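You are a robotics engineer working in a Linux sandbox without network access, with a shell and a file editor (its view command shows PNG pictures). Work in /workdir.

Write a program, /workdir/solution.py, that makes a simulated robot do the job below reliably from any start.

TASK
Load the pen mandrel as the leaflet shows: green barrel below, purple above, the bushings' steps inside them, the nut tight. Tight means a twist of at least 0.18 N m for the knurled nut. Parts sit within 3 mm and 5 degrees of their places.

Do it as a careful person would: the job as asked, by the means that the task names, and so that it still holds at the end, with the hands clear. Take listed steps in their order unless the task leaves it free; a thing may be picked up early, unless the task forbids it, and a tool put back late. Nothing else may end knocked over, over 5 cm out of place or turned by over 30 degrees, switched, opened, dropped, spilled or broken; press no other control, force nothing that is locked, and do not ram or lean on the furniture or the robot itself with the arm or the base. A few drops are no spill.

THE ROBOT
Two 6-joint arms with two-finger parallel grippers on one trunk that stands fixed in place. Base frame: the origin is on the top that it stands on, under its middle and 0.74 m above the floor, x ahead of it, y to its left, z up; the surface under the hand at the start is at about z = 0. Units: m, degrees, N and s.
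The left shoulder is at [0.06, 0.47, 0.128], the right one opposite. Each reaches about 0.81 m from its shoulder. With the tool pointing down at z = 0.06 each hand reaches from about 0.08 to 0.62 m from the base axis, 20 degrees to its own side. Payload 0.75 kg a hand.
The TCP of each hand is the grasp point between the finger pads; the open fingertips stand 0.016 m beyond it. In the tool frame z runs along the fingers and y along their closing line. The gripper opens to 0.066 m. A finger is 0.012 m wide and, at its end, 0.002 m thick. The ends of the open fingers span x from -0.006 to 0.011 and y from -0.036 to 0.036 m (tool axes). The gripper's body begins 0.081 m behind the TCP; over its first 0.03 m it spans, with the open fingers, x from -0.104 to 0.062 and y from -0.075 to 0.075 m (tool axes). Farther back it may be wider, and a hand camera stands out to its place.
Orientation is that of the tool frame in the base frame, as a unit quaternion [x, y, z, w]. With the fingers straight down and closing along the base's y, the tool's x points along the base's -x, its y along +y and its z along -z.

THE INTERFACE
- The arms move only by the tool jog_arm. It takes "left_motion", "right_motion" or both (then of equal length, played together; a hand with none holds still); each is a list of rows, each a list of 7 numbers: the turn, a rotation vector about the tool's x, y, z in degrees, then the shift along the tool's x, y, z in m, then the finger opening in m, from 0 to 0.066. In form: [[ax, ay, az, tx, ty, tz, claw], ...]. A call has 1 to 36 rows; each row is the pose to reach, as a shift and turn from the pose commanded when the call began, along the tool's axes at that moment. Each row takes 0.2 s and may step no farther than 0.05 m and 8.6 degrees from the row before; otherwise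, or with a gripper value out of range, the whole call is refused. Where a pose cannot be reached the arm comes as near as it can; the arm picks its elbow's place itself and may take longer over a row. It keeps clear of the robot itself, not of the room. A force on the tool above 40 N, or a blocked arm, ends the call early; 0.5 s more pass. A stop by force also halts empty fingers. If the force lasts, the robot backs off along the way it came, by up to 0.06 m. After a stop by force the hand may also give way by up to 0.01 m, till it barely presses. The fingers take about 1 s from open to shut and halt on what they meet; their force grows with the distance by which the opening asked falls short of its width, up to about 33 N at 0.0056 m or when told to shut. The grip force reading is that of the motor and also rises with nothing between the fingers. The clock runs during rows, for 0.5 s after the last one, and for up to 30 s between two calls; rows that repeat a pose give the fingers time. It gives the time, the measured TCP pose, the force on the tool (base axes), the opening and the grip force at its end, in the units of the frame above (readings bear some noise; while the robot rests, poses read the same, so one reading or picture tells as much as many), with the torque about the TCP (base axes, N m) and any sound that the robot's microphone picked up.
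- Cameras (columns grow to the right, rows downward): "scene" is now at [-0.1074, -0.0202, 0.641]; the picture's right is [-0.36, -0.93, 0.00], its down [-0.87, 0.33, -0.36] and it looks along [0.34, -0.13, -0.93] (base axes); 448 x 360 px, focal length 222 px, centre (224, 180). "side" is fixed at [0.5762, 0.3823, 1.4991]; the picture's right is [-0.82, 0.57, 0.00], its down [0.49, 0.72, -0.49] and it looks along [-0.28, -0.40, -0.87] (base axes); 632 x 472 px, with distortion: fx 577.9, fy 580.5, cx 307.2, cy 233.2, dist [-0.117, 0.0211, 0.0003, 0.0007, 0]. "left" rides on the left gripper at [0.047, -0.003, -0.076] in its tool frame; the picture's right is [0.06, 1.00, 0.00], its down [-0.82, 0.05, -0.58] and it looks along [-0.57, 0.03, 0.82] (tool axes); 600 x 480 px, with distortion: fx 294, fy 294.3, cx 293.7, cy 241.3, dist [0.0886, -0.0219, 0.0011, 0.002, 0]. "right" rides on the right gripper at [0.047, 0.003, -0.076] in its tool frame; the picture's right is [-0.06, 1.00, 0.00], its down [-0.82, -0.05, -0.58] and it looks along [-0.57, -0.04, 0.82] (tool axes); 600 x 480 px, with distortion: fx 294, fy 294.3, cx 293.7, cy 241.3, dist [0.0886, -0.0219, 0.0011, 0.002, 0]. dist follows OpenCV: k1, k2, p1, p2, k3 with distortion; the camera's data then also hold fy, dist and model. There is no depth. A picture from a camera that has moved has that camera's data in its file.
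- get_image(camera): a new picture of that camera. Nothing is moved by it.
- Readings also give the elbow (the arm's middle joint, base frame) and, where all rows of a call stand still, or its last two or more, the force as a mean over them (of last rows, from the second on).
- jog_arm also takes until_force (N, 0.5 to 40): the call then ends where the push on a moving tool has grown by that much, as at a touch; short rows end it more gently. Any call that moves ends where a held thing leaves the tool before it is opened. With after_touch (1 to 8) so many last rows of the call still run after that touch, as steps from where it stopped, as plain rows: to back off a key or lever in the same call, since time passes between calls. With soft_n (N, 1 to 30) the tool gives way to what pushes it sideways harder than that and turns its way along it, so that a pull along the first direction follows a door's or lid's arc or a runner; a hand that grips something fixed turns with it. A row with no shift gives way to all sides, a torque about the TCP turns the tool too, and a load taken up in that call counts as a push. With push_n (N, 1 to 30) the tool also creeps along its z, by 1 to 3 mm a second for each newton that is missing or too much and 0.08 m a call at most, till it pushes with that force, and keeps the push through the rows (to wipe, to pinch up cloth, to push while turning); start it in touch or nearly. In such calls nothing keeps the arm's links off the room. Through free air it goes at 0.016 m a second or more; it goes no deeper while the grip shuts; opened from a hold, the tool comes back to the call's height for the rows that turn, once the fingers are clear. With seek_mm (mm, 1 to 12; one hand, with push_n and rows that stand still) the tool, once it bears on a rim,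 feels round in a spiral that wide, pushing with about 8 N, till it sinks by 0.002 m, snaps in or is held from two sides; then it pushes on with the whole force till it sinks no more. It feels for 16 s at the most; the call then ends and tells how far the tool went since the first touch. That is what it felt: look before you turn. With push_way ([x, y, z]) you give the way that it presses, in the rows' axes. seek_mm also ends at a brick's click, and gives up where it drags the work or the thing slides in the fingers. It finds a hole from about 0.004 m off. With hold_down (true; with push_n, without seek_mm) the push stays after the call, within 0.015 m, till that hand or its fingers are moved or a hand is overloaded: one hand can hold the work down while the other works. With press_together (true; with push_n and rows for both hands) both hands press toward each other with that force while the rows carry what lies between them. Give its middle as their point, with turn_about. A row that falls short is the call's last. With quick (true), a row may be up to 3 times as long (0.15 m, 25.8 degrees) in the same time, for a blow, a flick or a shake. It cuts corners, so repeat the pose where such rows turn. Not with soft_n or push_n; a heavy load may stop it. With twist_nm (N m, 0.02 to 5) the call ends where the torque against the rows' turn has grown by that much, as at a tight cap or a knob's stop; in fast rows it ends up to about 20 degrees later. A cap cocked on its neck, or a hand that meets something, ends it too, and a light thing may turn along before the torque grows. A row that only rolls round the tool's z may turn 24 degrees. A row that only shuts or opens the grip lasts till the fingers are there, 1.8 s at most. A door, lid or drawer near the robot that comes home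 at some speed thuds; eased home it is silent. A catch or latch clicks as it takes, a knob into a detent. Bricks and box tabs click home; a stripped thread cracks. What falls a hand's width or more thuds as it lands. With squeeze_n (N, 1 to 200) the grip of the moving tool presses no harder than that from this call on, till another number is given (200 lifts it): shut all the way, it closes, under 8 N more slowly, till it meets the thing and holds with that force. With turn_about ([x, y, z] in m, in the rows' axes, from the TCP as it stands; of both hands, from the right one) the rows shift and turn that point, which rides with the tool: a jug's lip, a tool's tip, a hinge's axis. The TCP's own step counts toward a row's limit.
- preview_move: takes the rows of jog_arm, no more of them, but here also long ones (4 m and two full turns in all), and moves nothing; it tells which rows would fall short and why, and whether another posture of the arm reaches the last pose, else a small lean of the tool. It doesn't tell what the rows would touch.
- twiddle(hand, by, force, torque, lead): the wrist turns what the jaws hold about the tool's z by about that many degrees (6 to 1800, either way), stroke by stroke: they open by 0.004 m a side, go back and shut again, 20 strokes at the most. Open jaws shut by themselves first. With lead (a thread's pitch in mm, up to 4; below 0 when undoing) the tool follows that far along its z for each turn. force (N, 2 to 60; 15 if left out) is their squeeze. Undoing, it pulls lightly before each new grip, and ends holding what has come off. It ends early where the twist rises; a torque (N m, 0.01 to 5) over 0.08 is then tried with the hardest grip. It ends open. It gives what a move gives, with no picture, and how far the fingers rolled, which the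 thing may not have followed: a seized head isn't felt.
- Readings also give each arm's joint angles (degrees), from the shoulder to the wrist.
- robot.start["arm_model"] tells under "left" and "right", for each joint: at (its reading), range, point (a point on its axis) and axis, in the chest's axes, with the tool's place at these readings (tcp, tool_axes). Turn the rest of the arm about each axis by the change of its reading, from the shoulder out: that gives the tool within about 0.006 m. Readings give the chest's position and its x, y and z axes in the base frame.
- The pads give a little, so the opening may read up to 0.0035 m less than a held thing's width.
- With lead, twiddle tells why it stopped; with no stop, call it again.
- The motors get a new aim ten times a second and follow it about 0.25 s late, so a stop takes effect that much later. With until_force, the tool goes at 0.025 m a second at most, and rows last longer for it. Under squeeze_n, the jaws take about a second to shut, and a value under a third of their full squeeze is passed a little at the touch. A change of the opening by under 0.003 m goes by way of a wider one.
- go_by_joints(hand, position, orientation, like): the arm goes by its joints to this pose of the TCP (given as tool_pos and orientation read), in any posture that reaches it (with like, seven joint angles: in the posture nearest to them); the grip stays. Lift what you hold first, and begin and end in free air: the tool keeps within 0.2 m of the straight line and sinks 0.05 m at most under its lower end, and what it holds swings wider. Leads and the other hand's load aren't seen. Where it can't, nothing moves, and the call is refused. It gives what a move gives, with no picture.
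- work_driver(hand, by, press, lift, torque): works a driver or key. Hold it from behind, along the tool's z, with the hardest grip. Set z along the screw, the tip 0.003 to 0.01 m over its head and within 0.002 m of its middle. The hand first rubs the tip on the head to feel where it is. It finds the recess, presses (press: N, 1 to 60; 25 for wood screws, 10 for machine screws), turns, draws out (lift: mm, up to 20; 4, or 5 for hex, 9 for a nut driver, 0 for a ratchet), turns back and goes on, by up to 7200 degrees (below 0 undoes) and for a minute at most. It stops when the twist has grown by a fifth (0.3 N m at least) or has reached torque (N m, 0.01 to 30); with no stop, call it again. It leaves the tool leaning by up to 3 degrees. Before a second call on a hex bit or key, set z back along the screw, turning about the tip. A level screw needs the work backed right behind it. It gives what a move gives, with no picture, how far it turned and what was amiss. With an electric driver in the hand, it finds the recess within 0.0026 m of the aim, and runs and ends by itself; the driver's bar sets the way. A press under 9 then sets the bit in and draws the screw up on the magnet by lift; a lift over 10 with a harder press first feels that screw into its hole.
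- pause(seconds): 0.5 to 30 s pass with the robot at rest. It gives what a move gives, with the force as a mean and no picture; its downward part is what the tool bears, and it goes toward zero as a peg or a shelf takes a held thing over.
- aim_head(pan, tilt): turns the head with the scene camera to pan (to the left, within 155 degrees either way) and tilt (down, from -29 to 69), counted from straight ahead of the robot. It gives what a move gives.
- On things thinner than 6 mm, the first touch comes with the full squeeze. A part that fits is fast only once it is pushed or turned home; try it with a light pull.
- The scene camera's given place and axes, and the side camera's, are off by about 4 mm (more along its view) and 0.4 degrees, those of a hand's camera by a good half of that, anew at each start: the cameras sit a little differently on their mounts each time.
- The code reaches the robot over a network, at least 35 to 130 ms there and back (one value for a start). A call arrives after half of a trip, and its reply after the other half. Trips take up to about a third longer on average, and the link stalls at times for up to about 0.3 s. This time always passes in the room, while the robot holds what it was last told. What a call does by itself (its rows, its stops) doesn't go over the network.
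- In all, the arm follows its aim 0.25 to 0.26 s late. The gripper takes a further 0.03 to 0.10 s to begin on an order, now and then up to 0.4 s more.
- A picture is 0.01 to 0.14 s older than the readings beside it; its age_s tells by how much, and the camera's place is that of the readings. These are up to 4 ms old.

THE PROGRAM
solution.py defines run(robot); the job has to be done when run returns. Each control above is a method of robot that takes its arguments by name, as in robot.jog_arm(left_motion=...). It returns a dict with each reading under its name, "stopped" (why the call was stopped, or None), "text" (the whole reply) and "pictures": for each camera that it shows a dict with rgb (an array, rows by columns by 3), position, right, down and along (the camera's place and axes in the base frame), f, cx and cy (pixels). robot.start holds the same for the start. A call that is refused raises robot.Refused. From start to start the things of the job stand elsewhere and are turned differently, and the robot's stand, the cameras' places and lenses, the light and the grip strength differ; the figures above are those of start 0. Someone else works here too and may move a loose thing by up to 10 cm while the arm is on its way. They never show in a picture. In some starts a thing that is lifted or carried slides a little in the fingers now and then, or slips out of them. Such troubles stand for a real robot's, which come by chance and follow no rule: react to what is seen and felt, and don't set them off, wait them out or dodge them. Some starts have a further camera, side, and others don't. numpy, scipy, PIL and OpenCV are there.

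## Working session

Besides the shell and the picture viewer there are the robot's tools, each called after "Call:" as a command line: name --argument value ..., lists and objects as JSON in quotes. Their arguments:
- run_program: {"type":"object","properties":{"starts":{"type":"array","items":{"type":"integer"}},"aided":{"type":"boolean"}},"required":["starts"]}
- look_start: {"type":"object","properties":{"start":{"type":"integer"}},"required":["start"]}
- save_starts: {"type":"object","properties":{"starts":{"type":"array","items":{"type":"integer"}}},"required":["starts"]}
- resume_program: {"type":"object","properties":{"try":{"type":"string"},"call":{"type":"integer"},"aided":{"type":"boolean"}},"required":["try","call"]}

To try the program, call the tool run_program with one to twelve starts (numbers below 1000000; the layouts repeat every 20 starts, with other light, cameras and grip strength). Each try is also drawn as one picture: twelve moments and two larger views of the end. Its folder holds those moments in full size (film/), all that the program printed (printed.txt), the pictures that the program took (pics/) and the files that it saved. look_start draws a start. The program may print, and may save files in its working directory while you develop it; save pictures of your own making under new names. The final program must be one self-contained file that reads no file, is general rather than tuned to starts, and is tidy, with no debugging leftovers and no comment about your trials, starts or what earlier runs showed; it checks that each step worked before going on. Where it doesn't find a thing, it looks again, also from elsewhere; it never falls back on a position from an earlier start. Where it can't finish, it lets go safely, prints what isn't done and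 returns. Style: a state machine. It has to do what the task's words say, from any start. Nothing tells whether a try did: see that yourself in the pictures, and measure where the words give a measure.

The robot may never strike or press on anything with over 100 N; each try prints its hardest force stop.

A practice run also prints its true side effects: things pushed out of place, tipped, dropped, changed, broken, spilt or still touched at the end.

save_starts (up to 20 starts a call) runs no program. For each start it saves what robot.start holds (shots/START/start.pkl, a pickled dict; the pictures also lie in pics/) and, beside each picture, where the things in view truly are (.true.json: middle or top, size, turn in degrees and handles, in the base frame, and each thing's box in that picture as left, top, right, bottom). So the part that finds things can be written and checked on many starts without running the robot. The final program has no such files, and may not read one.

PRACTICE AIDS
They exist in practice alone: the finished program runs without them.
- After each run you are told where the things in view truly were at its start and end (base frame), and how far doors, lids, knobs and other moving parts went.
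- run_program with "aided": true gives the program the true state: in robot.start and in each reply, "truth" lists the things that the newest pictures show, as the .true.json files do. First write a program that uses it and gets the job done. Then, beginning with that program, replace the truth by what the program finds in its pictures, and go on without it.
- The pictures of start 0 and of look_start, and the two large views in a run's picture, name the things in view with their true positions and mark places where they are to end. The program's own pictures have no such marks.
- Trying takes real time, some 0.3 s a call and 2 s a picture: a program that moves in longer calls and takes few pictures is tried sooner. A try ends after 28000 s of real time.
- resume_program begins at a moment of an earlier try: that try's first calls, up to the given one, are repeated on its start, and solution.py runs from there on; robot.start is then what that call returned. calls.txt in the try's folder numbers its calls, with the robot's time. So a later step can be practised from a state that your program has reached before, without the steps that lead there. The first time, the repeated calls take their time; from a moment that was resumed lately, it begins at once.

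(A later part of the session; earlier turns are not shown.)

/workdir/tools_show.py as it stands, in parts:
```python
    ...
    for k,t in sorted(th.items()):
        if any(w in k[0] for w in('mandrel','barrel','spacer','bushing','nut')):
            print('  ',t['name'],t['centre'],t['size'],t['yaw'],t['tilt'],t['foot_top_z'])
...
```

```bash
cd /workdir; grep -nE "over|foot|first|open|grip|turned|ramp" runs/014_start28/trace.txt | cut -c1-230 | sed -e "s/'knurled'/N/; s/'mandrel'/M/" | tail -50; sed -n 100,130p runs/014_start26/trace.txt | grep -vE " (open|grip|turned|ramp) p" | cut -c1-400
```

```text
11:      scene Scene(board=array([ 0.2014, -0.2305,  0.016 ]), yaw=np.float64(89.82636556262372), foot=array([ 0.2015, -0.2305,  0.016 ]))
23:      held 0.79 foot by [ 1.3 -0.  -2.1] axis [0.2 0. ] -> [-1.8 -0. ]
27:  over p [ 0.2014 -0.2305  0.2591] j7 0 f [2.  5.5 1.7] tq [-0.25, 0.06, 0.03] w 0.0268 [(N, [0.2, -0.229, 0.249], -34.0, 2), (M, [0.2, -0.23, 0.126], -90.0, 0)]
28:  foot 1 0.2389 p [ 0.2022 -0.2306  0.2575] j7 0 f [4.  6.7 4.1] tq [-0.21, 0.21, 0.01] w 0.0268 [(N, [0.201, -0.229, 0.247], -34.0, 2), (M, [0.2, -0.23, 0.126], -90.0, 0)]
29:  foot -1 0.2360 p [ 0.2011 -0.2311  0.2546] j7 0 f [3.2 6.7 3.7] tq [-0.36, 0.08, -0.04] w 0.0268 [(N, [0.2, -0.23, 0.244], -35.0, 0), (M, [0.2, -0.23, 0.126], -90.0, 0)]
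30:  foot -3 0.2359 p [ 0.2011 -0.2311  0.2545] j7 0 f [-0.3  1.  12.4] tq [-0.33, 0.06, 0.04] w 0.0268 [(N, [0.2, -0.23, 0.244], -35.0, 0), (M, [0.2, -0.23, 0.126], -90.0, 0)]
31:  first p [ 0.2008 -0.2303  0.2544] j7 46 f [-3.3 -5.9 -4.8] tq [0.54, 0.0, 0.02] w 0.0268 [(N, [0.2, -0.23, 0.244], -80.0, 0), (M, [0.2, -0.23, 0.126], -90.0, 0)]
32:  first p [ 0.2009 -0.2295  0.2541] j7 91 f [-4.9 -9.  -5.4] tq [0.15, -0.09, 0.08] w 0.0268 [(N, [0.2, -0.23, 0.244], -125.0, 0), (M, [0.2, -0.23, 0.126], -90.0, 0)]
33:  open p [ 0.2009 -0.2295  0.2541] j7 91 f [0.3 0.9 1.4] tq [-0.26, 0.04, -0.02] w 0.0397 [(N, [0.2, -0.23, 0.244], -125.0, 0), (M, [0.2, -0.23, 0.126], -90.0, 0)]
41:  grip p [ 0.2023 -0.2301  0.2545] j7 -150 f [0.2 0.9 1. ] tq [0.06, -0.04, 0.0] w 0.0273 [(N, [0.2, -0.23, 0.244], -125.0, 0), (M, [0.2, -0.23, 0.126], -90.0, 0)]
43:  turned p [ 0.2015 -0.2293  0.2539] j7 150 f [3.  5.5 1. ] tq [-0.17, 0.24, 0.05] w 0.0261 [(N, [0.2, -0.23, 0.243], -54.0, 0), (M, [0.2, -0.23, 0.126], -90.0, 0)]
44:  open p [ 0.2016 -0.2293  0.2539] j7 150 f [-0.2  0.6  1.6] tq [-0.24, 0.05, -0.03] w 0.0403 [(N, [0.2, -0.23, 0.243], -54.0, 0), (M, [0.2, -0.23, 0.126], -90.0, 0)]
52:  grip p [ 0.2029 -0.2298  0.2542] j7 -150 f [ 0.9 -0.4  6.8] tq [-0.24, 0.18, 0.02] w 0.0272 [(N, [0.2, -0.23, 0.243], -54.0, 0), (M, [0.2, -0.23, 0.126], -90.0, 0)]
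54:  turned p [ 0.2015 -0.229   0.2529] j7 150 f [ 1.2  1.5 -0.2] tq [-0.18, 0.27, 0.08] w 0.0263 [(N, [0.2, -0.231, 0.243], 19.0, 0), (M, [0.2, -0.23, 0.127], -91.0, 0)]
55:  open p [ 0.2019 -0.2291  0.2529] j7 150 f [-0.1 -0.2  1.1] tq [0.06, -0.08, -0.01] w 0.0402 [(N, [0.2, -0.23, 0.243], 19.0, 0), (M, [0.2, -0.23, 0.126], -91.0, 0)]
63:  grip p [ 0.2028 -0.2295  0.2534] j7 -150 f [2.  3.5 4.4] tq [-0.22, 0.18, 0.0] w 0.027 [(N, [0.2, -0.23, 0.243], 19.0, 0), (M, [0.2, -0.23, 0.126], -91.0, 0)]
65:  turned p [ 0.2009 -0.2299  0.2526] j7 150 f [1.8 2.  0.3] tq [-0.15, 0.21, 0.03] w 0.026 [(N, [0.199, -0.231, 0.242], 90.0, 0), (M, [0.2, -0.23, 0.127], -91.0, 0)]
66:  open p [ 0.2011 -0.2299  0.2526] j7 150 f [1.7 3.6 2.6] tq [-0.21, 0.05, 0.02] w 0.0405 [(N, [0.2, -0.23, 0.242], 90.0, 0), (M, [0.2, -0.23, 0.126], -91.0, 0)]
74:  grip p [ 0.202  -0.23    0.2508] j7 -150 f [3.4 4.5 3.8] tq [-0.13, 0.15, 0.06] w 0.0274 [(N, [0.2, -0.23, 0.242], 90.0, 0), (M, [0.2, -0.23, 0.126], -91.0, 0)]
76:  turned p [ 0.2012 -0.2296  0.2505] j7 150 f [2.1 3.2 0.2] tq [-0.14, 0.19, 0.01] w 0.0263 [(N, [0.2, -0.231, 0.241], 162.0, 0), (M, [0.2, -0.23, 0.127], -92.0, 0)]
77:  open p [ 0.2017 -0.2293  0.2504] j7 150 f [-0.7  0.  -1.1] tq [0.21, -0.13, 0.01] w 0.0405 [(N, [0.2, -0.23, 0.241], 162.0, 0), (M, [0.2, -0.23, 0.126], -92.0, 0)]
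85:  grip p [ 0.204  -0.2294  0.2536] j7 -150 f [-2.5 -5.5 -0.4] tq [0.22, -0.06, 0.0] w 0.0272 [(N, [0.2, -0.23, 0.241], 163.0, 0), (M, [0.2, -0.23, 0.126], -92.0, 0)]
87:  turned p [ 0.2006 -0.2263  0.2534] j7 150 f [-2.4 -1.9  0.4] tq [-0.26, 0.12, 0.09] w 0.0264 [(N, [0.199, -0.229, 0.24], -125.0, 0), (M, [0.199, -0.229, 0.126], -94.0, 0)]
88:  open p [ 0.2021 -0.2271  0.2533] j7 150 f [-3.1 -3.  -2.8] tq [-0.08, -0.02, -0.04] w 0.0408 [(N, [0.199, -0.229, 0.24], -125.0, 0), (M, [0.199, -0.229, 0.126], -94.0, 0)]
96:  grip p [ 0.2017 -0.228   0.2528] j7 -149 f [ 2.2  1.2 -0.1] tq [-0.24, 0.15, -0.04] w 0.027 [(N, [0.199, -0.228, 0.24], -125.0, 0), (M, [0.199, -0.229, 0.126], -94.0, 0)]
98:  turned p [ 0.1994 -0.2258  0.2531] j7 150 f [1.9 4.3 0.2] tq [-0.16, 0.16, 0.09] w 0.0264 [(N, [0.198, -0.228, 0.239], -53.0, 0), (M, [0.198, -0.227, 0.126], -95.0, 0)]
99:  open p [ 0.1994 -0.2257  0.253 ] j7 150 f [0.3 1.5 1. ] tq [-0.23, 0.03, -0.02] w 0.0404 [(N, [0.198, -0.227, 0.239], -53.0, 0), (M, [0.198, -0.227, 0.126], -95.0, 0)]
107:  grip p [ 0.2006 -0.2271  0.2501] j7 -149 f [-1.6 -3.2  0.1] tq [0.17, -0.06, -0.01] w 0.0271 [(N, [0.198, -0.227, 0.239], -53.0, 0), (M, [0.198, -0.227, 0.126], -95.0, 0)]
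109:  turned p [ 0.1946 -0.2229  0.2499] j7 103 f [-1.6  3.9 -0.7] tq [0.22, -0.16, -0.09] w 0.0255 [(N, [0.198, -0.227, 0.239], 75.0, 0), (M, [0.198, -0.227, 0.127], -96.0, 0)]
111:  ramp p [ 0.1944 -0.2231  0.2499] j7 103 f [-2.4  1.6  0.3] tq [0.15, -0.15, 0.14] w 0.0249 [(N, [0.198, -0.227, 0.239], 75.0, 0), (M, [0.198, -0.227, 0.127], -96.0, 0)]
112:  ramp p [ 0.1945 -0.2228  0.2498] j7 104 f [-0.8  3.7 -0.3] tq [0.11, 0.0, 0.27] w 0.0249 [(N, [0.198, -0.227, 0.239], 74.0, 0), (M, [0.198, -0.227, 0.126], -96.0, 0)]
113:  ramp p [ 0.1947 -0.2226  0.2498] j7 106 f [0.5 4.3 4.2] tq [-0.16, 0.18, 0.35] w 0.025 [(N, [0.198, -0.227, 0.239], 73.0, 0), (M, [0.198, -0.227, 0.126], -97.0, 0)]
114:  ramp p [ 0.1948 -0.2226  0.2498] j7 109 f [ 0.9  3.9 -0.2] tq [-0.01, 0.19, 0.32] w 0.025 [(N, [0.198, -0.227, 0.239], 70.0, 0), (M, [0.198, -0.227, 0.127], -97.0, 0)]
115:  ramp p [ 0.195  -0.2227  0.2499] j7 111 f [0.9 3.3 1.5] tq [0.03, 0.17, 0.3] w 0.0249 [(N, [0.198, -0.228, 0.239], 69.0, 0), (M, [0.198, -0.227, 0.127], -97.0, 0)]
116:  ramp p [ 0.195  -0.2224  0.2499] j7 113 f [2.8 8.  5. ] tq [-0.13, 0.08, 0.18] w 0.0246 [(N, [0.198, -0.228, 0.239], 68.0, 0), (M, [0.198, -0.227, 0.127], -97.0, 0)]
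117:  ramp p [ 0.1949 -0.2222  0.2501] j7 116 f [-1.7  2.6 -0.9] tq [0.45, -0.13, 0.05] w 0.0238 [(N, [0.198, -0.229, 0.239], 68.0, 0), (M, [0.198, -0.228, 0.127], -97.0, 0)]
118:  ramp p [ 0.1949 -0.2223  0.2502] j7 118 f [-1.3  2.4  0.1] tq [0.01, 0.01, 0.1] w 0.0234 [(N, [0.198, -0.229, 0.239], 68.0, 1), (M, [0.198, -0.228, 0.127], -97.0, 1)]
119:  open p [ 0.1984 -0.2249  0.2504] j7 118 f [1.  1.3 0.3] tq [0.24, -0.17, -0.03] w 0.0405 [(N, [0.198, -0.227, 0.239], 68.0, 0), (M, [0.198, -0.227, 0.126], -97.0, 0)]
      settle True [ 0.1  0.2  0.2 -0.9  0.6 -0.5]
      locate knurled nut 0.60 by [ 0.9 -1.3  0.6]
      settle True [-0.2 -0.3 -0.   0.2 -0.  -0.6]
      locate knurled nut 0.68 by [ 0.5 -0.8  0.6]
      settle False [-0.2  0.1 -0.1  0.7 -1.  -0.8]
   [222] {'squeeze_n': 12} p [ 0.1923 -0.227   0.2534] f [-0.6 -2.5  0.2] w 0.0273 
      r_read 0.2872 [  61.8  -15.7  102.4   -2.2   90.9 -153.8]
   [224] {'twist_nm': 0.12} p [ 0.1907 -0.2241  0.2544] f [0.3 1.3 0.1] w 0.0257 
      settle True [-0.1  0.3 -0.1 -0.3  0.2 -1. ]
      locate knurled nut 0.62 by [-0.7  1.4  0.2]
      settle True [ 0.  -0.3 -0.1  0.5  0.1 -0.1]
      locate knurled nut 0.63 by [-1.1  0.5  0.4]
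      settle True [ 0.1  0.1  0.   0.3  0.4 -0.3]
   [248] {'squeeze_n': 12} p [ 0.1906 -0.2265  0.2494] f [1.7 3.1 5.7] w 0.0273 
      r_read 0.2868 [  62.3  -15.5  103.    -2.4   90.6 -153.6]
   [250] {'twist_nm': 0.12} p [ 0.1957 -0.2297  0.2487] f [ 3.8 -0.9  0.9] w 0.0259 ['stopped in row 5 (right hand): the torque grew by the amount asked; the commanded pose is now the measured one']
   [252] {'squeeze_n': 200} p [ 0.1959 -0.2297  0.2487] f [ 3.5 -1.1  0.2] w 0.0252 
```

```bash
cd /workdir; cat src/a_geometry.py src/b_things.py src/c_picture.py
```

```text
"""Loads a pen mandrel with the right arm.

The arm's readings are first corrected against the hand camera. Then each part is found, picked up,
threaded on the rod, carried down to its seat and checked, and last the nut is screwed tight.
"""
from dataclasses import dataclass, field

import cv2
import numpy as np
from scipy import ndimage
from scipy.optimize import least_squares, linear_sum_assignment
from scipy.spatial.transform import Rotation

UP = np.array([0.0, 0.0, 1.0])
MM = 0.001


# ---------------------------------------------------------------- geometry

def unit(v):
    return v / (np.linalg.norm(v, axis=-1, keepdims=True) + 1e-12)


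def turn(rotvec):
    return Rotation.from_rotvec(rotvec).as_matrix()


def rotvec(matrix):
    return Rotation.from_matrix(matrix).as_rotvec()


def heading(yaw):
    return np.array([np.cos(np.radians(yaw)), np.sin(np.radians(yaw)), 0.0])


def bearing(v):
    return float(np.degrees(np.arctan2(v[1], v[0])))


def angle(a, b):
    return float(np.degrees(np.arccos(np.clip(unit(a) @ unit(b), -1, 1))))


def apart(a, b):
    """The level distance between two points."""
    return float(np.linalg.norm((a - b)[:2]))


def at_height(p, z):
    return np.array([p[0], p[1], z])


def tool_axes(yaw, lean=0.0):
    """The tool pointing down with its camera looking toward yaw; lean swings the fingers that way."""
    return Rotation.from_euler("ZY", [yaw, 180 - lean], degrees=True).as_matrix()


def line(a, b, count):
    """Points along an edge, each row with the edge's direction: [x, y, z, dx, dy, dz]."""
    a, b = np.asarray(a, float), np.asarray(b, float)
    share = (np.arange(count)[:, None] + 0.5) / count
    return np.hstack([a + (b - a) * share, np.tile(unit(b - a), (count, 1))])


def slab_edges(middle, yaw, length, width, bottom, top, eye, pitch):
    """The edges of a flat box that can be seen from eye."""
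    along, across = heading(yaw) * length / 2, heading(yaw + 90) * width / 2
    edges = []
    for out, half in ((along, across), (across, -along), (-along, -across), (-across, along)):
        faces_eye = (eye - middle - out) @ out > 0
        heights = [top] if not faces_eye else [bottom] if top - bottom < 4 * MM else [bottom, top]
        for z in heights:
            mid = at_height(middle, z) + out
            edges.append(line(mid - half, mid + half, int(2 * np.linalg.norm(half) / pitch)))
    return np.vstack(edges)


def twist(position, axes, to_position, to_axes):
    """The turn and the shift that lead from one pose to another."""
    return np.concatenate([rotvec(to_axes @ axes.T), to_position - position])


def twisted(position, axes, by):
    return position + by[3:], turn(by[:3]) @ axes


def moved(edges, by, centre):
    """Edge rows after a twist about centre; several twists give as many copies."""
    by = np.asarray(by)
    back = np.swapaxes(turn(by[..., :3]), -1, -2)
    return np.concatenate([(edges[:, :3] - centre) @ back + centre + by[..., None, 3:], edges[:, 3:] @ back], axis=-1)


def shifted(edges, by):
    """Edge rows after a level shift or one in space; several shifts give as many copies."""
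    by = np.asarray(by)
    return edges + np.concatenate([by, np.zeros((*by.shape[:-1], 6 - by.shape[-1]))], axis=-1)[..., None, :]


def grid(reach, pitch):
    ticks = pitch * np.arange(-round(reach / pitch), round(reach / pitch) + 1)
    return np.stack(np.meshgrid(ticks, ticks), axis=-1).reshape(-1, 2)


def tamed(misfit, scale):
    """Residuals whose squares grow only slowly beyond scale, so that stray matches count little."""
    return np.sign(misfit) * scale * np.sqrt(np.log1p((misfit / scale) ** 2))


def climb(score, spread, widths, count=500):
    """The offsets, within about spread, that score best: found by sampling ever more narrowly."""
    draw = np.random.default_rng(0).multivariate_normal
    middle, scatter = np.zeros(len(spread)), np.eye(len(spread))
    for width in widths:
        trials = draw(middle, scatter, count)
        merit = score(trials * spread, width) * np.exp(-0.01 * (trials ** 2).sum(axis=1))
        best = trials[np.argsort(-merit)[:count // 12]]
        middle, scatter = best[:count // 24].mean(axis=0), 1.3 * np.cov(best.T) + 0.0004 * np.eye(len(spread))
    return middle * spread


class Body:
    """A turned shape, given in mm: outline (radius, height) from foot to top, sharp rims, and bore."""

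    def __init__(self, outline, rims, bore=0.0, pitch=1.5):
        self.radii, self.heights = np.array(outline, float).T * MM
        self.rims = np.array(rims, float).reshape(-1, 2) * MM
        self.bore, self.pitch = bore * MM, pitch * MM
        self.length, self.radius = self.heights[-1], self.radii.max()

    def hides(self, points, foot, axis, eye):
        """Which of the points lie behind this body."""
        steps = np.geomspace(0.7 * MM, 0.22, 48)[:, None, None]
        steps = np.minimum(steps, np.linalg.norm(eye - points, axis=1)[:, None])
        probes = points + steps * unit(eye - points) - foot
        height = probes @ axis
        radius = np.linalg.norm(probes - height[..., None] * axis, axis=-1)
        skin = 0.15 * MM
        inside = ((height > skin) & (height < self.length - skin) & (radius > self.bore)
                  & (radius < np.interp(height, self.heights, self.radii) - skin))
        return inside.any(axis=0)

    def edges(self, foot, axis, eye):
        """The silhouette and the rims that can be seen from eye."""
        eye_height = (eye - foot) @ axis
        near = eye - foot - eye_height * axis
        distance, near = np.linalg.norm(near) + 1e-9, unit(near)
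        side = np.cross(axis, near)
        edges = []
        for r0, r1, h0, h1 in zip(self.radii, self.radii[1:], self.heights, self.heights[1:]):
            count = int((h1 - h0) / self.pitch)
            if not count:
                continue
            slope = (r1 - r0) / (h1 - h0)
            h = h0 + (h1 - h0) * (np.arange(count)[:, None] + 0.5) / count
            r = r0 + slope * (h - h0)
            cos = (r + slope * (eye_height - h)) / distance
            for sign in (-1, 1):
                out = cos * near + sign * np.sqrt(np.maximum(1 - cos ** 2, 0)) * side
                rows = np.hstack([foot + r * out + h * axis, unit(axis + slope * out)])
                edges.append(rows[np.abs(cos[:, 0]) < 0.97])
        for r, h in self.rims:
            count = max(12, int(2 * np.pi * r / self.pitch))
            a = 2 * np.pi * (np.arange(count)[:, None] + 0.5) / count
            out = np.cos(a) * near + np.sin(a) * side
            edges.append(np.hstack([foot + r * out + h * axis, np.cross(axis, out)]))
        edges = np.vstack(edges)
        return edges[~self.hides(edges[:, :3], foot, axis, eye)]


@dataclass
class Solid:
    """A body at a place."""
    body: Body
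    foot: np.ndarray
    axis: np.ndarray = field(default_factory=UP.copy)

    @property
    def middle(self):
        return self.foot + self.axis * self.body.length / 2

    @property
    def top(self):
        return self.foot + self.axis * self.body.length

    def edges(self, eye, others=()):
        return unhidden(self.body.edges(self.foot, self.axis, eye), eye, others)

    def moved(self, by, centre):
        row = moved(np.concatenate([self.foot, self.axis])[None], by, centre)[0]
        return Solid(self.body, row[:3], row[3:])

    def into(self, position, axes):
        return Solid(self.body, (self.foot - position) @ axes, self.axis @ axes)

    def out_of(self, position, axes):
        return Solid(self.body, position + axes @ self.foot, axes @ self.axis)


def unhidden(edges, eye, solids):
    for solid in solids:
        edges = edges[~solid.body.hides(edges[:, :3], solid.foot, solid.axis, eye)]
    return edges


# ---------------------------------------------------------------- the things

BOARD_LENGTH, BOARD_WIDTH, BOARD_TOP = 0.56, 0.16, 0.014
BOARD_TINT = 0.195, -0.295   # log of red over green, and of blue over green
MAT_WIDTH, MAT_TOP = 0.14, 0.016

DISC = Body([(60, 0), (60, 18.5), (56, 22.2)], [(60, 0), (60, 18.5), (56, 22.2)], pitch=5)
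COLLAR = Body([(11, 0), (11, 11.8)], [(11, 11.8)], pitch=3)
SHAFT = Body([(3.08, 0), (3.08, 171)], [], pitch=4)
THREAD = Body([(3.08, 0), (3.08, 14.7), (1.9, 16)], [(3.08, 14.7)], pitch=1)
THREAD_PITCH = 1.27
STEP = 7 * MM


@dataclass(eq=False)
class Kind:
    """A kind of part, with its foot being the end that goes on the rod first."""
    name: str
    body: Body
    colour: str
    grip: float             # how high over the foot the pads take it
    sunk: float = 0.0       # how far the foot goes into the part below it
    socketed: bool = False  # whether it is kept with its step in a socket


def barrel(length):
    heights = np.linspace(0, length, 10)
    radii = 10.2 - 1.5 * (2 * heights / length - 1) ** 2
    return Body(list(zip(radii, heights)), [(8.7, 0), (8.7, length), (5.55, 0), (5.55, length)], bore=5.3)


def bushing(step_below, step_above):
    low = 7 * step_below
    high = low + 14
    outline, rims = [(7.7, low), (7.7, high)], [(7.7, low), (7.7, high), (3.9, 0), (3.9, high + 7 * step_above)]
    if step_below:
        outline, rims = [(4.3, 0), (5.2, 2), (5.2, 7), *outline], [*rims, (5.2, low)]
    if step_above:
        outline, rims = [*outline, (5.2, high), (5.2, high + 5), (4.3, high + 7)], [*rims, (5.2, high)]
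    return Body(outline, rims, bore=3.2, pitch=1.2)


SPACER = Kind("black spacer", Body([(9.1, 0), (9.1, 20)], [(9.1, 0), (9.1, 20), (3.45, 0), (3.45, 20)], 3.2),
              "black", 0.013)
STEP_UP = Kind("lower end bushing", bushing(False, True), "steel", 0.013)
DOUBLE = Kind("double bushing", bushing(True, True), "steel", 0.020, STEP, socketed=True)
STEP_DOWN = Kind("upper end bushing", bushing(True, False), "steel", 0.020, STEP, socketed=True)
GREEN = Kind("green barrel", barrel(54), "green", 0.030, STEP)
PURPLE = Kind("purple barrel", barrel(44), "purple", 0.024, STEP)
NUT = Kind("knurled nut", Body([(8, 0), (8, 6), (13.8, 6), (13.8, 18)],
                               [(8, 0), (13.8, 6), (13.8, 18), (3.9, 0), (3.9, 18)], 3.0), "brass", 0.014)
ORDER = (SPACER, STEP_UP, GREEN, DOUBLE, PURPLE, STEP_DOWN, SPACER, NUT)

COLOURS = {
    "green": lambda red, blue, light: (red < -0.15) & (blue < -0.15),
    "purple": lambda red, blue, light: (red > 0.1) & (blue > 0.2),
    "brass": lambda red, blue, light: (red > 0.05) & (blue < -0.65),
    "black": lambda red, blue, light: (np.abs(red) < 0.17) & (np.abs(blue) < 0.24) & (light < 4.6),
    "steel": lambda red, blue, light: (np.abs(red) < 0.14) & (np.abs(blue) < 0.16),
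}


# ---------------------------------------------------------------- pictures

class Picture:
    """A picture with its lens and its camera's pose, and the search for a model's edges in it."""

    def __init__(self, data):
        self.rgb = data["rgb"]
        self.eye = np.array(data["position"], float)
        self.axes = Rotation.from_matrix(np.array([data["right"], data["down"], data["along"]]).T).as_matrix()
        self.focal = np.array([data["f"], data.get("fy", data["f"])])
        self.centre = np.array([data["cx"], data["cy"]])
        self.dist = np.array(data.get("dist", np.zeros(5)), float)
        self.size = np.array(self.rgb.shape[1::-1])
        self.tone = cv2.GaussianBlur(16 * np.sqrt(self.rgb.astype(np.float32) + 4), (0, 0), 0.7)
        light = np.log(cv2.GaussianBlur(self.rgb.astype(np.float32), (0, 0), 0.7) + 6)
        self.red, self.blue, self.light = light[..., 0] - light[..., 1], light[..., 2] - light[..., 1], light[..., 1]
        self.blocked = np.zeros(self.rgb.shape[:2], bool)

    def balance(self, wood):
        """Takes out the camera's colour cast, by points that lie on the board."""
        pixels = self.project(wood)
        columns, rows = pixels[self.shows(pixels)].astype(int).T
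        if len(rows) > 40:
            for plane, usual in zip((self.red, self.blue), BOARD_TINT):
                plane -= np.clip(np.median(plane[rows, columns]) - usual, -0.12, 0.12)

    def project(self, points):
        local = (points - self.eye) @ self.axes
        depth = np.maximum(local[..., 2], MM)
        x, y = local[..., 0] / depth, local[..., 1] / depth
        k1, k2, p1, p2, k3 = self.dist
        r2 = np.minimum(x * x + y * y, 2.5)
        gain = 1 + r2 * (k1 + r2 * (k2 + r2 * k3))
        u = x * gain + 2 * p1 * x * y + p2 * (r2 + 2 * np.minimum(x * x, 2.5))
        v = y * gain + 2 * p2 * x * y + p1 * (r2 + 2 * np.minimum(y * y, 2.5))
        return np.clip(np.stack([u, v], axis=-1) * self.focal + self.centre, -3000, 3000)

    def on_plane(self, pixel, z):
        """Where the ray through a pixel meets the level plane at z; None if it never does."""
        matrix = np.array([[self.focal[0], 0, self.centre[0]], [0, self.focal[1], self.centre[1]], [0, 0, 1]])
        ideal = cv2.undistortPoints(np.array([[pixel]], float), matrix, self.dist).ravel()
        ray = self.axes @ np.append(ideal, 1)
        return self.eye + ray * (z - self.eye[2]) / ray[2] if ray[2] < -0.05 else None

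    def shows(self, pixels):
        inside = ((pixels > 2) & (pixels < self.size - 3)).all(axis=-1)
        index = np.clip(pixels, 0, self.size - 1).astype(int)
        return inside & ~self.blocked[index[..., 1], index[..., 0]]

    @staticmethod
    def sample(image, pixels):
        flat = pixels.reshape(-1, pixels.shape[-2], 2).astype(np.float32)
        values = cv2.remap(image, flat[..., 0], flat[..., 1], cv2.INTER_LINEAR, borderMode=cv2.BORDER_REPLICATE)
        return values.reshape(pixels.shape[:-1] + image.shape[2:])

    def trace(self, edges):
        """The pixels of edge points, and the unit normals there."""
        pixels = self.project(edges[..., :3])
        along = unit(self.project(edges[..., :3] + 1e-4 * edges[..., 3:]) - pixels)
        return pixels, np.stack([-along[..., 1], along[..., 0]], axis=-1)

    def support(self, edges, width=1.0):
        """How well each set of edge points lies on edges of the picture that run the same way, 0 to 1."""
        pixels, normals = self.trace(edges)
        along = normals[..., ::-1] * [1, -1]
        across, lengthwise = (np.linalg.norm(self.sample(self.tone, pixels + width * way)
                                             - self.sample(self.tone, pixels - width * way), axis=-1)
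                              for way in (normals, along))
        step = np.maximum(across - lengthwise - 1.5 * width, 0)
        shown = self.shows(pixels)
        return (step / (step + 10) * shown).sum(axis=-1) / np.maximum(shown.sum(axis=-1), 0.4 * shown.shape[-1])

    def match(self, edges, reach):
        """For each edge point the picture's edge within reach pixels: its place, normal and weight."""
        pixels, normals = self.trace(edges)
        offsets = np.arange(-reach - 1, reach + 1.01, 0.5)
        probes = pixels[:, None] + offsets[:, None] * normals[:, None]
        along = (normals[:, ::-1] * [1, -1])[:, None]
        tone = sum(self.sample(self.tone, probes + k * along) for k in (-1, 0, 1)) / 3
        slope = np.linalg.norm(tone[:, 2:] - tone[:, :-2], axis=2)
        before, here, after = slope[:, :-2], slope[:, 1:-1], slope[:, 2:]
        offsets = offsets[2:-2]
        merit = np.minimum(here, 25) * np.exp(-(offsets / reach) ** 2) * ((here >= before) & (here >= after))
        best = np.arange(len(edges)), merit.argmax(axis=1)
        bend = np.minimum(before[best] - 2 * here[best] + after[best], -1e-6)
        offset = offsets[best[1]] + np.clip(0.25 * (before[best] - after[best]) / bend, -0.25, 0.25)
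        weight = np.clip((here[best] - 2) / 8, 0, 1) * (merit[best] > 0) * self.shows(pixels)
        return pixels + offset[:, None] * normals, normals, weight

    def misfit(self, edges, matches):
        targets, normals, weight = matches
        return ((self.project(edges[:, :3]) - targets) * normals).sum(axis=1) * weight

    def agreement(self, edges):
        """The share of the edge points in view that lie within a pixel of an edge of the picture."""
        targets, normals, weight = self.match(edges, 2.5)
        near = np.abs(self.misfit(edges, (targets, normals, 1))) < 1
        return (near & (weight > 0.25)).sum() / max(self.shows(self.project(edges[:, :3])).sum(), 20)

    def blobs(self, mask, least):
        """The middle pixel and the area of each patch of a mask."""
        _, _, stats, middles = cv2.connectedComponentsWithStats((mask & ~self.blocked).astype(np.uint8))
        return [(middle, area) for middle, area in zip(middles[1:], stats[1:, 4]) if area >= least]

    def scale(self, point):
        """Pixels to the metre at a point."""
        return self.focal[0] / max((point - self.eye) @ self.axes[:, 2], MM)
```

```bash
cd /workdir; cat src/d_arm.py src/e_scene.py
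```

```text
# ---------------------------------------------------------------- the arm

class Trouble(Exception):
    """A step did not work."""


class Lost(Trouble):
    """The held part has left the fingers."""


class Moved(Trouble):
    """The mandrel is not where it was."""


class Arm:
    """The right arm. Its poses are the readings, corrected by what the hand camera has shown."""

    # How far each joint trails its command; for the shoulder, per metre of reach.
    PLAY = np.radians([0.2, 1.7, 0.58, 0.17, 0.25, 0.2])
    # The likely size of the errors: joint offsets, sag, the camera's tilt, the base's tilt and height.
    ERRORS = np.append(np.radians([1.5, 1.5, 2, 2, 4] + [2] * 3 + [0.4] * 3 + [0.4] * 2), 2 * MM)
    WIDE = 0.066

    def __init__(self, robot):
        self.robot = robot
        model, chest = robot.start["arm_model"]["right"], np.array(robot.start["chest position"])
        self.real = [i for i, axis in enumerate(model["axis"]) if any(axis)]
        self.home = np.radians(model["at"])[self.real]
        self.home_tool = model["tcp"] + chest, Rotation.from_matrix(np.transpose(model["tool_axes"])).as_matrix()
        self.hinges = unit(np.array(model["axis"])[self.real])
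        self.pivots = np.array(model["point"])[self.real] + chest
        self.shoulder = self.pivots[1]
        self.errors = np.zeros(len(self.ERRORS))
        self.lag = np.zeros(6)
        self.claw = self.WIDE
        self.held = None
        self.read(robot.start)
        self.mounts = []
        self.note_mount(Picture(robot.start["pictures"]["right"]))
        self.eye, self.view = self.nominal_eye, self.nominal_view

    # Kinematics

    def forward(self, joints):
        """The tool's position and axes at these joint angles, and its twist for a turn of each joint."""
        axes, shift, hinges, pivots = np.eye(3), np.zeros(3), [], []
        for hinge, pivot, step in zip(self.hinges, self.pivots, turn(self.hinges * (joints - self.home)[:, None])):
            hinges.append(axes @ hinge)
            pivots.append(axes @ pivot + shift)
            axes, shift = axes @ step, shift + axes @ (pivot - step @ pivot)
        position = axes @ self.home_tool[0] + shift
        return position, axes @ self.home_tool[1], np.hstack([hinges, np.cross(hinges, position - pivots)]).T

    @staticmethod
    def joint_steps(jacobian, by):
        weights = np.array([0.2] * 3 + [1] * 3)
        weighted = jacobian * weights[:, None]
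        return np.linalg.solve(weighted.T @ weighted + 4e-5 * np.eye(6), weighted.T @ (by * weights))

    def correction(self, joints, errors):
        """The shift and turn that take the tool from where it is read to where it is."""
        position, axes, jacobian = self.forward(joints)
        weight = -(jacobian[3:].T + np.cross(jacobian[:3].T, axes[:, 2] * -0.12))[:, 2]
        offsets = np.append(0, errors[:5])
        offsets[[1, 2, 4]] += errors[5:8] * weight[[1, 2, 4]]
        true_position, true_axes, _ = self.forward(joints + offsets)
        tilt = turn([*errors[11:13], 0])
        true_position = self.shoulder + tilt @ (true_position - self.shoulder) + errors[13] * UP
        spin = tilt @ true_axes @ axes.T
        return true_position - spin @ position, spin

    def true_pose(self, reading, errors):
        joints, position, axes = reading
        shift, spin = self.correction(joints, errors)
        return shift + spin @ position, spin @ axes

    def read(self, reply):
        self.reading = (np.radians(reply["right_joint angles"])[self.real], np.array(reply["right_tool_pos"]),
                        Rotation.from_quat(reply["right_orientation"]).as_matrix())
        self.force = np.array(reply["right_ft_force"])
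        self.opening = reply["right_opening"]

    @property
    def pose(self):
        return self.true_pose(self.reading, self.errors)

    @property
    def position(self):
        return self.pose[0]

    @property
    def axes(self):
        return self.pose[1]

    def outward(self, point):
        return bearing(point - self.shoulder)

    def gap(self, pose, balls):
        """The least distance from the hand at a pose to these balls: [x, y, z, radius]."""
        jaw = self.claw / 2 / MM
        boxes = np.array([[-104, 62, 75, -250, -81], [20, 75, 25, -110, -60], [-35, 30, jaw + 32, -81, -20],
                          [-16, 13, jaw + 20, -20, -2], [-8, 11, jaw + 9, -2, 16]]) * MM
        low, high = boxes[:, [0, 2, 3]] * [1, -1, 1], boxes[:, [1, 2, 4]]
        local = ((balls[:, :3] - pose[0]) @ pose[1])[:, None]
        return (np.linalg.norm(np.maximum(low - local, local - high).clip(0), axis=2) - balls[:, 3:]).min()

    # Motion

    def play(self, position):
        return self.PLAY * [1, np.linalg.norm((position - self.shoulder)[:2]), 1, 1, 1, 1]

    def plan(self, poses):
        """Rows through these poses, each leading the joints by their play; and the lead and travel at the end."""
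        joints, lag, travel, last = self.reading[0], self.lag, np.zeros(6), self.pose
        jacobian = self.forward(joints)[2]
        origin, frame = twisted(*self.reading[1:], jacobian @ lag)
        rows = []
        for pose in poses:
            steps = self.joint_steps(jacobian, twist(*last, *pose))
            joints, travel, last = joints + steps, travel * (travel * steps > 0) + steps, pose
            shift, spin = self.correction(joints, self.errors)
            aim = spin.T @ (pose[0] - shift), spin.T @ pose[1]
            *reached, jacobian = self.forward(joints)
            joints = joints + self.joint_steps(jacobian, twist(*reached, *aim))
            lag = np.clip(lag + 8 * steps, -self.play(pose[0]), self.play(pose[0]))
            position, axes = twisted(*aim, jacobian @ lag)
            rows.append([*np.degrees(rotvec(frame.T @ axes)), *(position - origin) @ frame, self.claw])
        return np.array(rows).tolist(), lag, travel

    def path(self, poses, pace, spin=6.5):
        """Poses on straight lines through the given ones, at most pace metres and spin degrees apart."""
        steps, last = [], self.pose
        for pose in poses:
            by = twist(*last, *pose)
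            count = int(max(np.linalg.norm(by[3:]) / pace, np.degrees(np.linalg.norm(by[:3])) / spin)) + 1
            steps += [twisted(*last, by * (k + 1) / count) for k in range(count)]
            last = pose
        return steps

    def call(self, control, **arguments):
        """Uses a control of the robot. Tells whether it ran to its end, and keeps the reply."""
        self.reply = control(**arguments)
        self.read(self.reply)
        finished = not self.reply["stopped"] and "out of reach" not in self.reply["text"]
        if not finished:
            self.lag = np.zeros(6)
        if self.held and self.opening < self.held.body.radius:
            raise Lost("the part left the fingers")
        return finished

    def follow(self, poses, **options):
        """Takes the tool through these poses, one to a row. Tells whether it got to the last."""
        for first in range(0, len(poses), 30):
            part = poses[first:first + 30]
            rows, lag, travel = self.plan(part)
            if not self.call(self.robot.jog_arm, right_motion=rows, **options):
                return False
            play = self.play(self.position)
            short = self.joint_steps(self.forward(self.reading[0])[2], twist(*self.pose, *part[-1]))
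            self.lag = np.where(np.abs(travel) > 2 * play, lag, np.clip(lag + short, -play, play))
        return True

    def move(self, *poses, pace=0.035, **options):
        return self.follow(self.path(poses, pace), **options)

    def settle(self, pose, within=0.7 * MM, tries=5):
        """Nudges the tool till it is at the pose. Tells whether it is."""
        for attempt in range(tries + 1):
            off = twist(*self.pose, *pose)
            if np.linalg.norm(off * [0.05, 0.05, 0.02, 1, 1, 0.5]) < within:
                return True
            if attempt == tries or not self.move(pose):
                break
        return np.linalg.norm(off[3:]) < 3 * within

    def stay(self, rows, **options):
        return self.call(self.robot.jog_arm, right_motion=[[0, 0, 0, 0, 0, 0, self.claw]] * rows, **options)

    def grip(self, claw, **options):
        self.claw = claw
        self.stay(3, **options)

    def in_reach(self, *poses):
        rows = self.plan(self.path(poses, 0.06, 20))[0]
        return "every row is in reach" in self.robot.preview_move(right_motion=rows[-36:])["text"]

    # The hand camera

    def note_mount(self, picture):
        """Averages where the robot believes its camera to sit on the tool."""
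        _, position, axes = self.reading
        self.mounts.append(((picture.eye - position) @ axes, axes.T @ picture.axes))
        eyes, views = zip(*self.mounts)
        self.nominal_eye = np.mean(eyes, axis=0)
        self.nominal_view = Rotation.from_matrix(np.array(views)).mean().as_matrix()

    def picture(self, data=None):
        picture = Picture(data or self.robot.get_image(camera="right")["pictures"]["right"])
        self.note_mount(picture)
        axes = picture.axes @ self.nominal_view.T
        picture.reading = self.reading = self.reading[0], picture.eye - axes @ self.nominal_eye, axes
        self.place(picture, self.errors)
        self.mask_fingers(picture)
        return picture

    def place(self, picture, errors):
        """Sets a picture's camera where these errors of the arm put it."""
        position, axes = self.true_pose(picture.reading, errors)
        axes = axes @ turn(errors[8:11])
        picture.eye, picture.axes = position + axes @ self.eye, axes @ self.view

    def finger_corners(self):
        """For each finger, in the tool frame: up its inner edge, its two tip corners, up its outer edge."""
        corners = np.array([[-15.6, 4.1, -24], [-0.7, -0.1, 16], [9.6, -0.1, 16], [12.1, 14.1, -4]]) * MM
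        corners[:, 1] += self.opening / 2
        return corners * [1, -1, 1], corners

    def mask_fingers(self, picture):
        mask = np.zeros(picture.blocked.shape, np.uint8)
        width, height = picture.size
        position, axes = self.pose
        for corners, side in zip(self.finger_corners(), (0, width)):
            inner, near_tip, far_tip, _ = picture.project(position + corners @ axes.T)
            base = near_tip + (inner - near_tip) * (height - near_tip[1]) / (inner[1] - near_tip[1])
            outline = [base, near_tip, far_tip, (side, far_tip[1] + 20), (side, height)]
            cv2.fillPoly(mask, [np.round(outline).astype(np.int32)], 1)
        picture.blocked = cv2.dilate(mask, np.ones((5, 5), np.uint8)) > 0

    def find_fingers(self, picture):
        """Learns from the fingers' outline where the camera really sits. Tells if the outline fits."""
        edges = np.vstack([line(a + (b - a) * 0.1, b + (a - b) * 0.1, 14) for corners in self.finger_corners()
                           for a, b in zip(corners, corners[1:])])
        picture.eye, picture.axes, picture.blocked = self.eye, self.view, picture.blocked & False
        shift = climb(lambda trials, width: picture.support(shifted(edges, -trials), width),
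                      np.full(3, 3 * MM), (6, 5, 4, 3, 2, 1.5))
        for reach in (4, 2, 2):
            matches = picture.match(shifted(edges, -shift), reach)
            shift = least_squares(lambda x: picture.misfit(shifted(edges, -x), matches), shift,
                                  loss="cauchy", f_scale=0.4, x_scale=MM).x
        fits = picture.agreement(shifted(edges, -shift)) > 0.6
        if fits:
            self.eye = self.eye + shift
        return fits


# ---------------------------------------------------------------- the board and the stand

@dataclass
class Scene:
    """Where the board lies and where the mandrel stands on it."""
    board: np.ndarray
    yaw: float
    foot: np.ndarray

    def changed(self, by):
        return Scene(self.board + [*by[:2], 0], self.yaw + np.degrees(by[2]), self.foot + [*by[3:5], 0])

    def stand(self):
        solids, foot = [], self.foot
        for body in (DISC, COLLAR, SHAFT, THREAD):
            solids.append(Solid(body, foot))
            foot = solids[-1].top
        return solids

    @property
    def tip(self):
        return self.stand()[-1].top

    def board_points(self):
        points = grid(BOARD_LENGTH / 2 - 0.01, 0.01)
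        points = points[(np.abs(points[:, 0]) > MAT_WIDTH / 2) & (np.abs(points[:, 1]) < BOARD_WIDTH / 2 - 0.005)]
        return at_height(self.board, BOARD_TOP) + points @ [heading(self.yaw), heading(self.yaw + 90)]

    def off_middle(self, point):
        return [abs((point - self.board) @ heading(self.yaw + quarter)) for quarter in (0, 90)]

    def surrounds(self, point):
        """Whether a part could stand at this point: on the board or near it, and beside the mandrel's base."""
        along, across = self.off_middle(point)
        return max(along - BOARD_LENGTH / 2, across - BOARD_WIDTH / 2) < 0.1 and apart(point, self.foot) > DISC.radius

    def ground(self, point):
        """The height of the board, the mat or the table under a point."""
        along, across = self.off_middle(point)
        if max(along, across) < MAT_WIDTH / 2:
            return MAT_TOP
        return BOARD_TOP if along < BOARD_LENGTH / 2 and across < BOARD_WIDTH / 2 else 0.0

    def board_edges(self, eye):
        edges = np.vstack([slab_edges(self.board, self.yaw, BOARD_LENGTH, BOARD_WIDTH, 0, BOARD_TOP, eye, 0.012),
                           slab_edges(self.board, self.yaw, MAT_WIDTH, MAT_WIDTH, BOARD_TOP, MAT_TOP, eye, 0.005)])
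        return unhidden(edges, eye, self.stand()[:1])

    def stand_edges(self, eye, others=()):
        solids = self.stand()
        return np.vstack([solid.edges(eye, [*solids[1:], *others]) for solid in solids])

    def edges(self, eye):
        return np.vstack([self.board_edges(eye), self.stand_edges(eye)])


def find_disc(picture):
    """The feet of all teal patches that have the size and the outline of the mandrel's base, best first."""
    teal = ndimage.binary_opening((picture.red < -0.16) & (np.abs(picture.blue) < 0.2))
    found = []
    for pixel, area in picture.blobs(teal, 150):
        middle = picture.on_plane(pixel, MAT_TOP + DISC.length * 0.7)
        if middle is None or not 0.3 < area / (np.pi * (DISC.radius * picture.scale(middle)) ** 2) < 1.8:
            continue
        foot = at_height(middle, MAT_TOP)
        edges = Solid(DISC, foot).edges(picture.eye)
        shift = climb(lambda trials, width: picture.support(shifted(edges, trials), width),
                      np.full(2, 8 * MM), (3, 2, 1), 240)
        found.append((picture.support(shifted(edges, shift)), foot + [*shift, 0]))
    return [foot for merit, foot in sorted(found, key=lambda item: -item[0])]


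def find_scene(picture):
    """The mandrel on its board, as a picture from afar shows them; None if it doesn't."""
    for foot in find_disc(picture):
        shifts = grid(0.03, 0.006)
        trials = []
        for yaw in range(0, 180, 2):
            edges = Scene(foot, yaw, foot).board_edges(picture.eye)
            merit = picture.support(shifted(edges, shifts), 1.5)
            trials.append((merit.max(), yaw, tuple(shifts[merit.argmax()])))
        merit, yaw, shift = max(trials)
        if merit > 0.33:
            return Scene(foot + [*shift, 0], yaw, foot)
    return None


def align(picture, edges_from, spread):
    """Moves a picture's camera, within about spread, till the given edges lie on the picture's."""
    edges = edges_from(picture.eye)
    edges = edges[(np.abs(picture.project(edges[:, :3]) - picture.size / 2) < picture.size * 0.6).all(axis=1)]
    widths = np.geomspace(max(2, spread[0] * picture.focal[0] * 0.8), 1.5, 10)
    by = climb(lambda trials, width: picture.support(moved(edges, trials, picture.eye), width), spread, widths)
    for reach in (4, 3, 2):
        matches = picture.match(moved(edges, by, picture.eye), reach)
        by = least_squares(lambda x: np.append(tamed(picture.misfit(moved(edges, x, picture.eye), matches), reach / 4),
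                                               x / spread), by, x_scale=spread).x
    back = turn(-by[:3])
    picture.eye, picture.axes = picture.eye - back @ by[3:], back @ picture.axes


def calibrate(arm, scene, pictures):
    """Fits the arm's errors and the scene to pictures whose cameras have been aligned with it."""
    views = []
    for picture in pictures:
        board, stand = scene.board_edges(picture.eye), scene.stand_edges(picture.eye)
        views.append((picture, board, stand, picture.match(np.vstack([board, stand]), 2.5)))
    spread = np.append(arm.ERRORS, [0.02, 0.02, 0.1, 0.02, 0.02])

    def misfit(x):
        errors, (bx, by, spin, sx, sy) = x[:-5], x[-5:]
        rows = [x / spread]
        for picture, board, stand, matches in views:
            arm.place(picture, errors)
            edges = np.vstack([moved(board, [0, 0, spin, bx, by, 0], scene.board), stand + [sx, sy, 0, 0, 0, 0]])
            rows.append(0.3 * tamed(picture.misfit(edges, matches), 2))
        return np.concatenate(rows)

    x = least_squares(misfit, np.append(arm.errors, np.zeros(5)), x_scale=spread, ftol=1e-4).x
    arm.errors = x[:-5]
    for picture in pictures:
        arm.place(picture, arm.errors)
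    return scene.changed(x[-5:])
```

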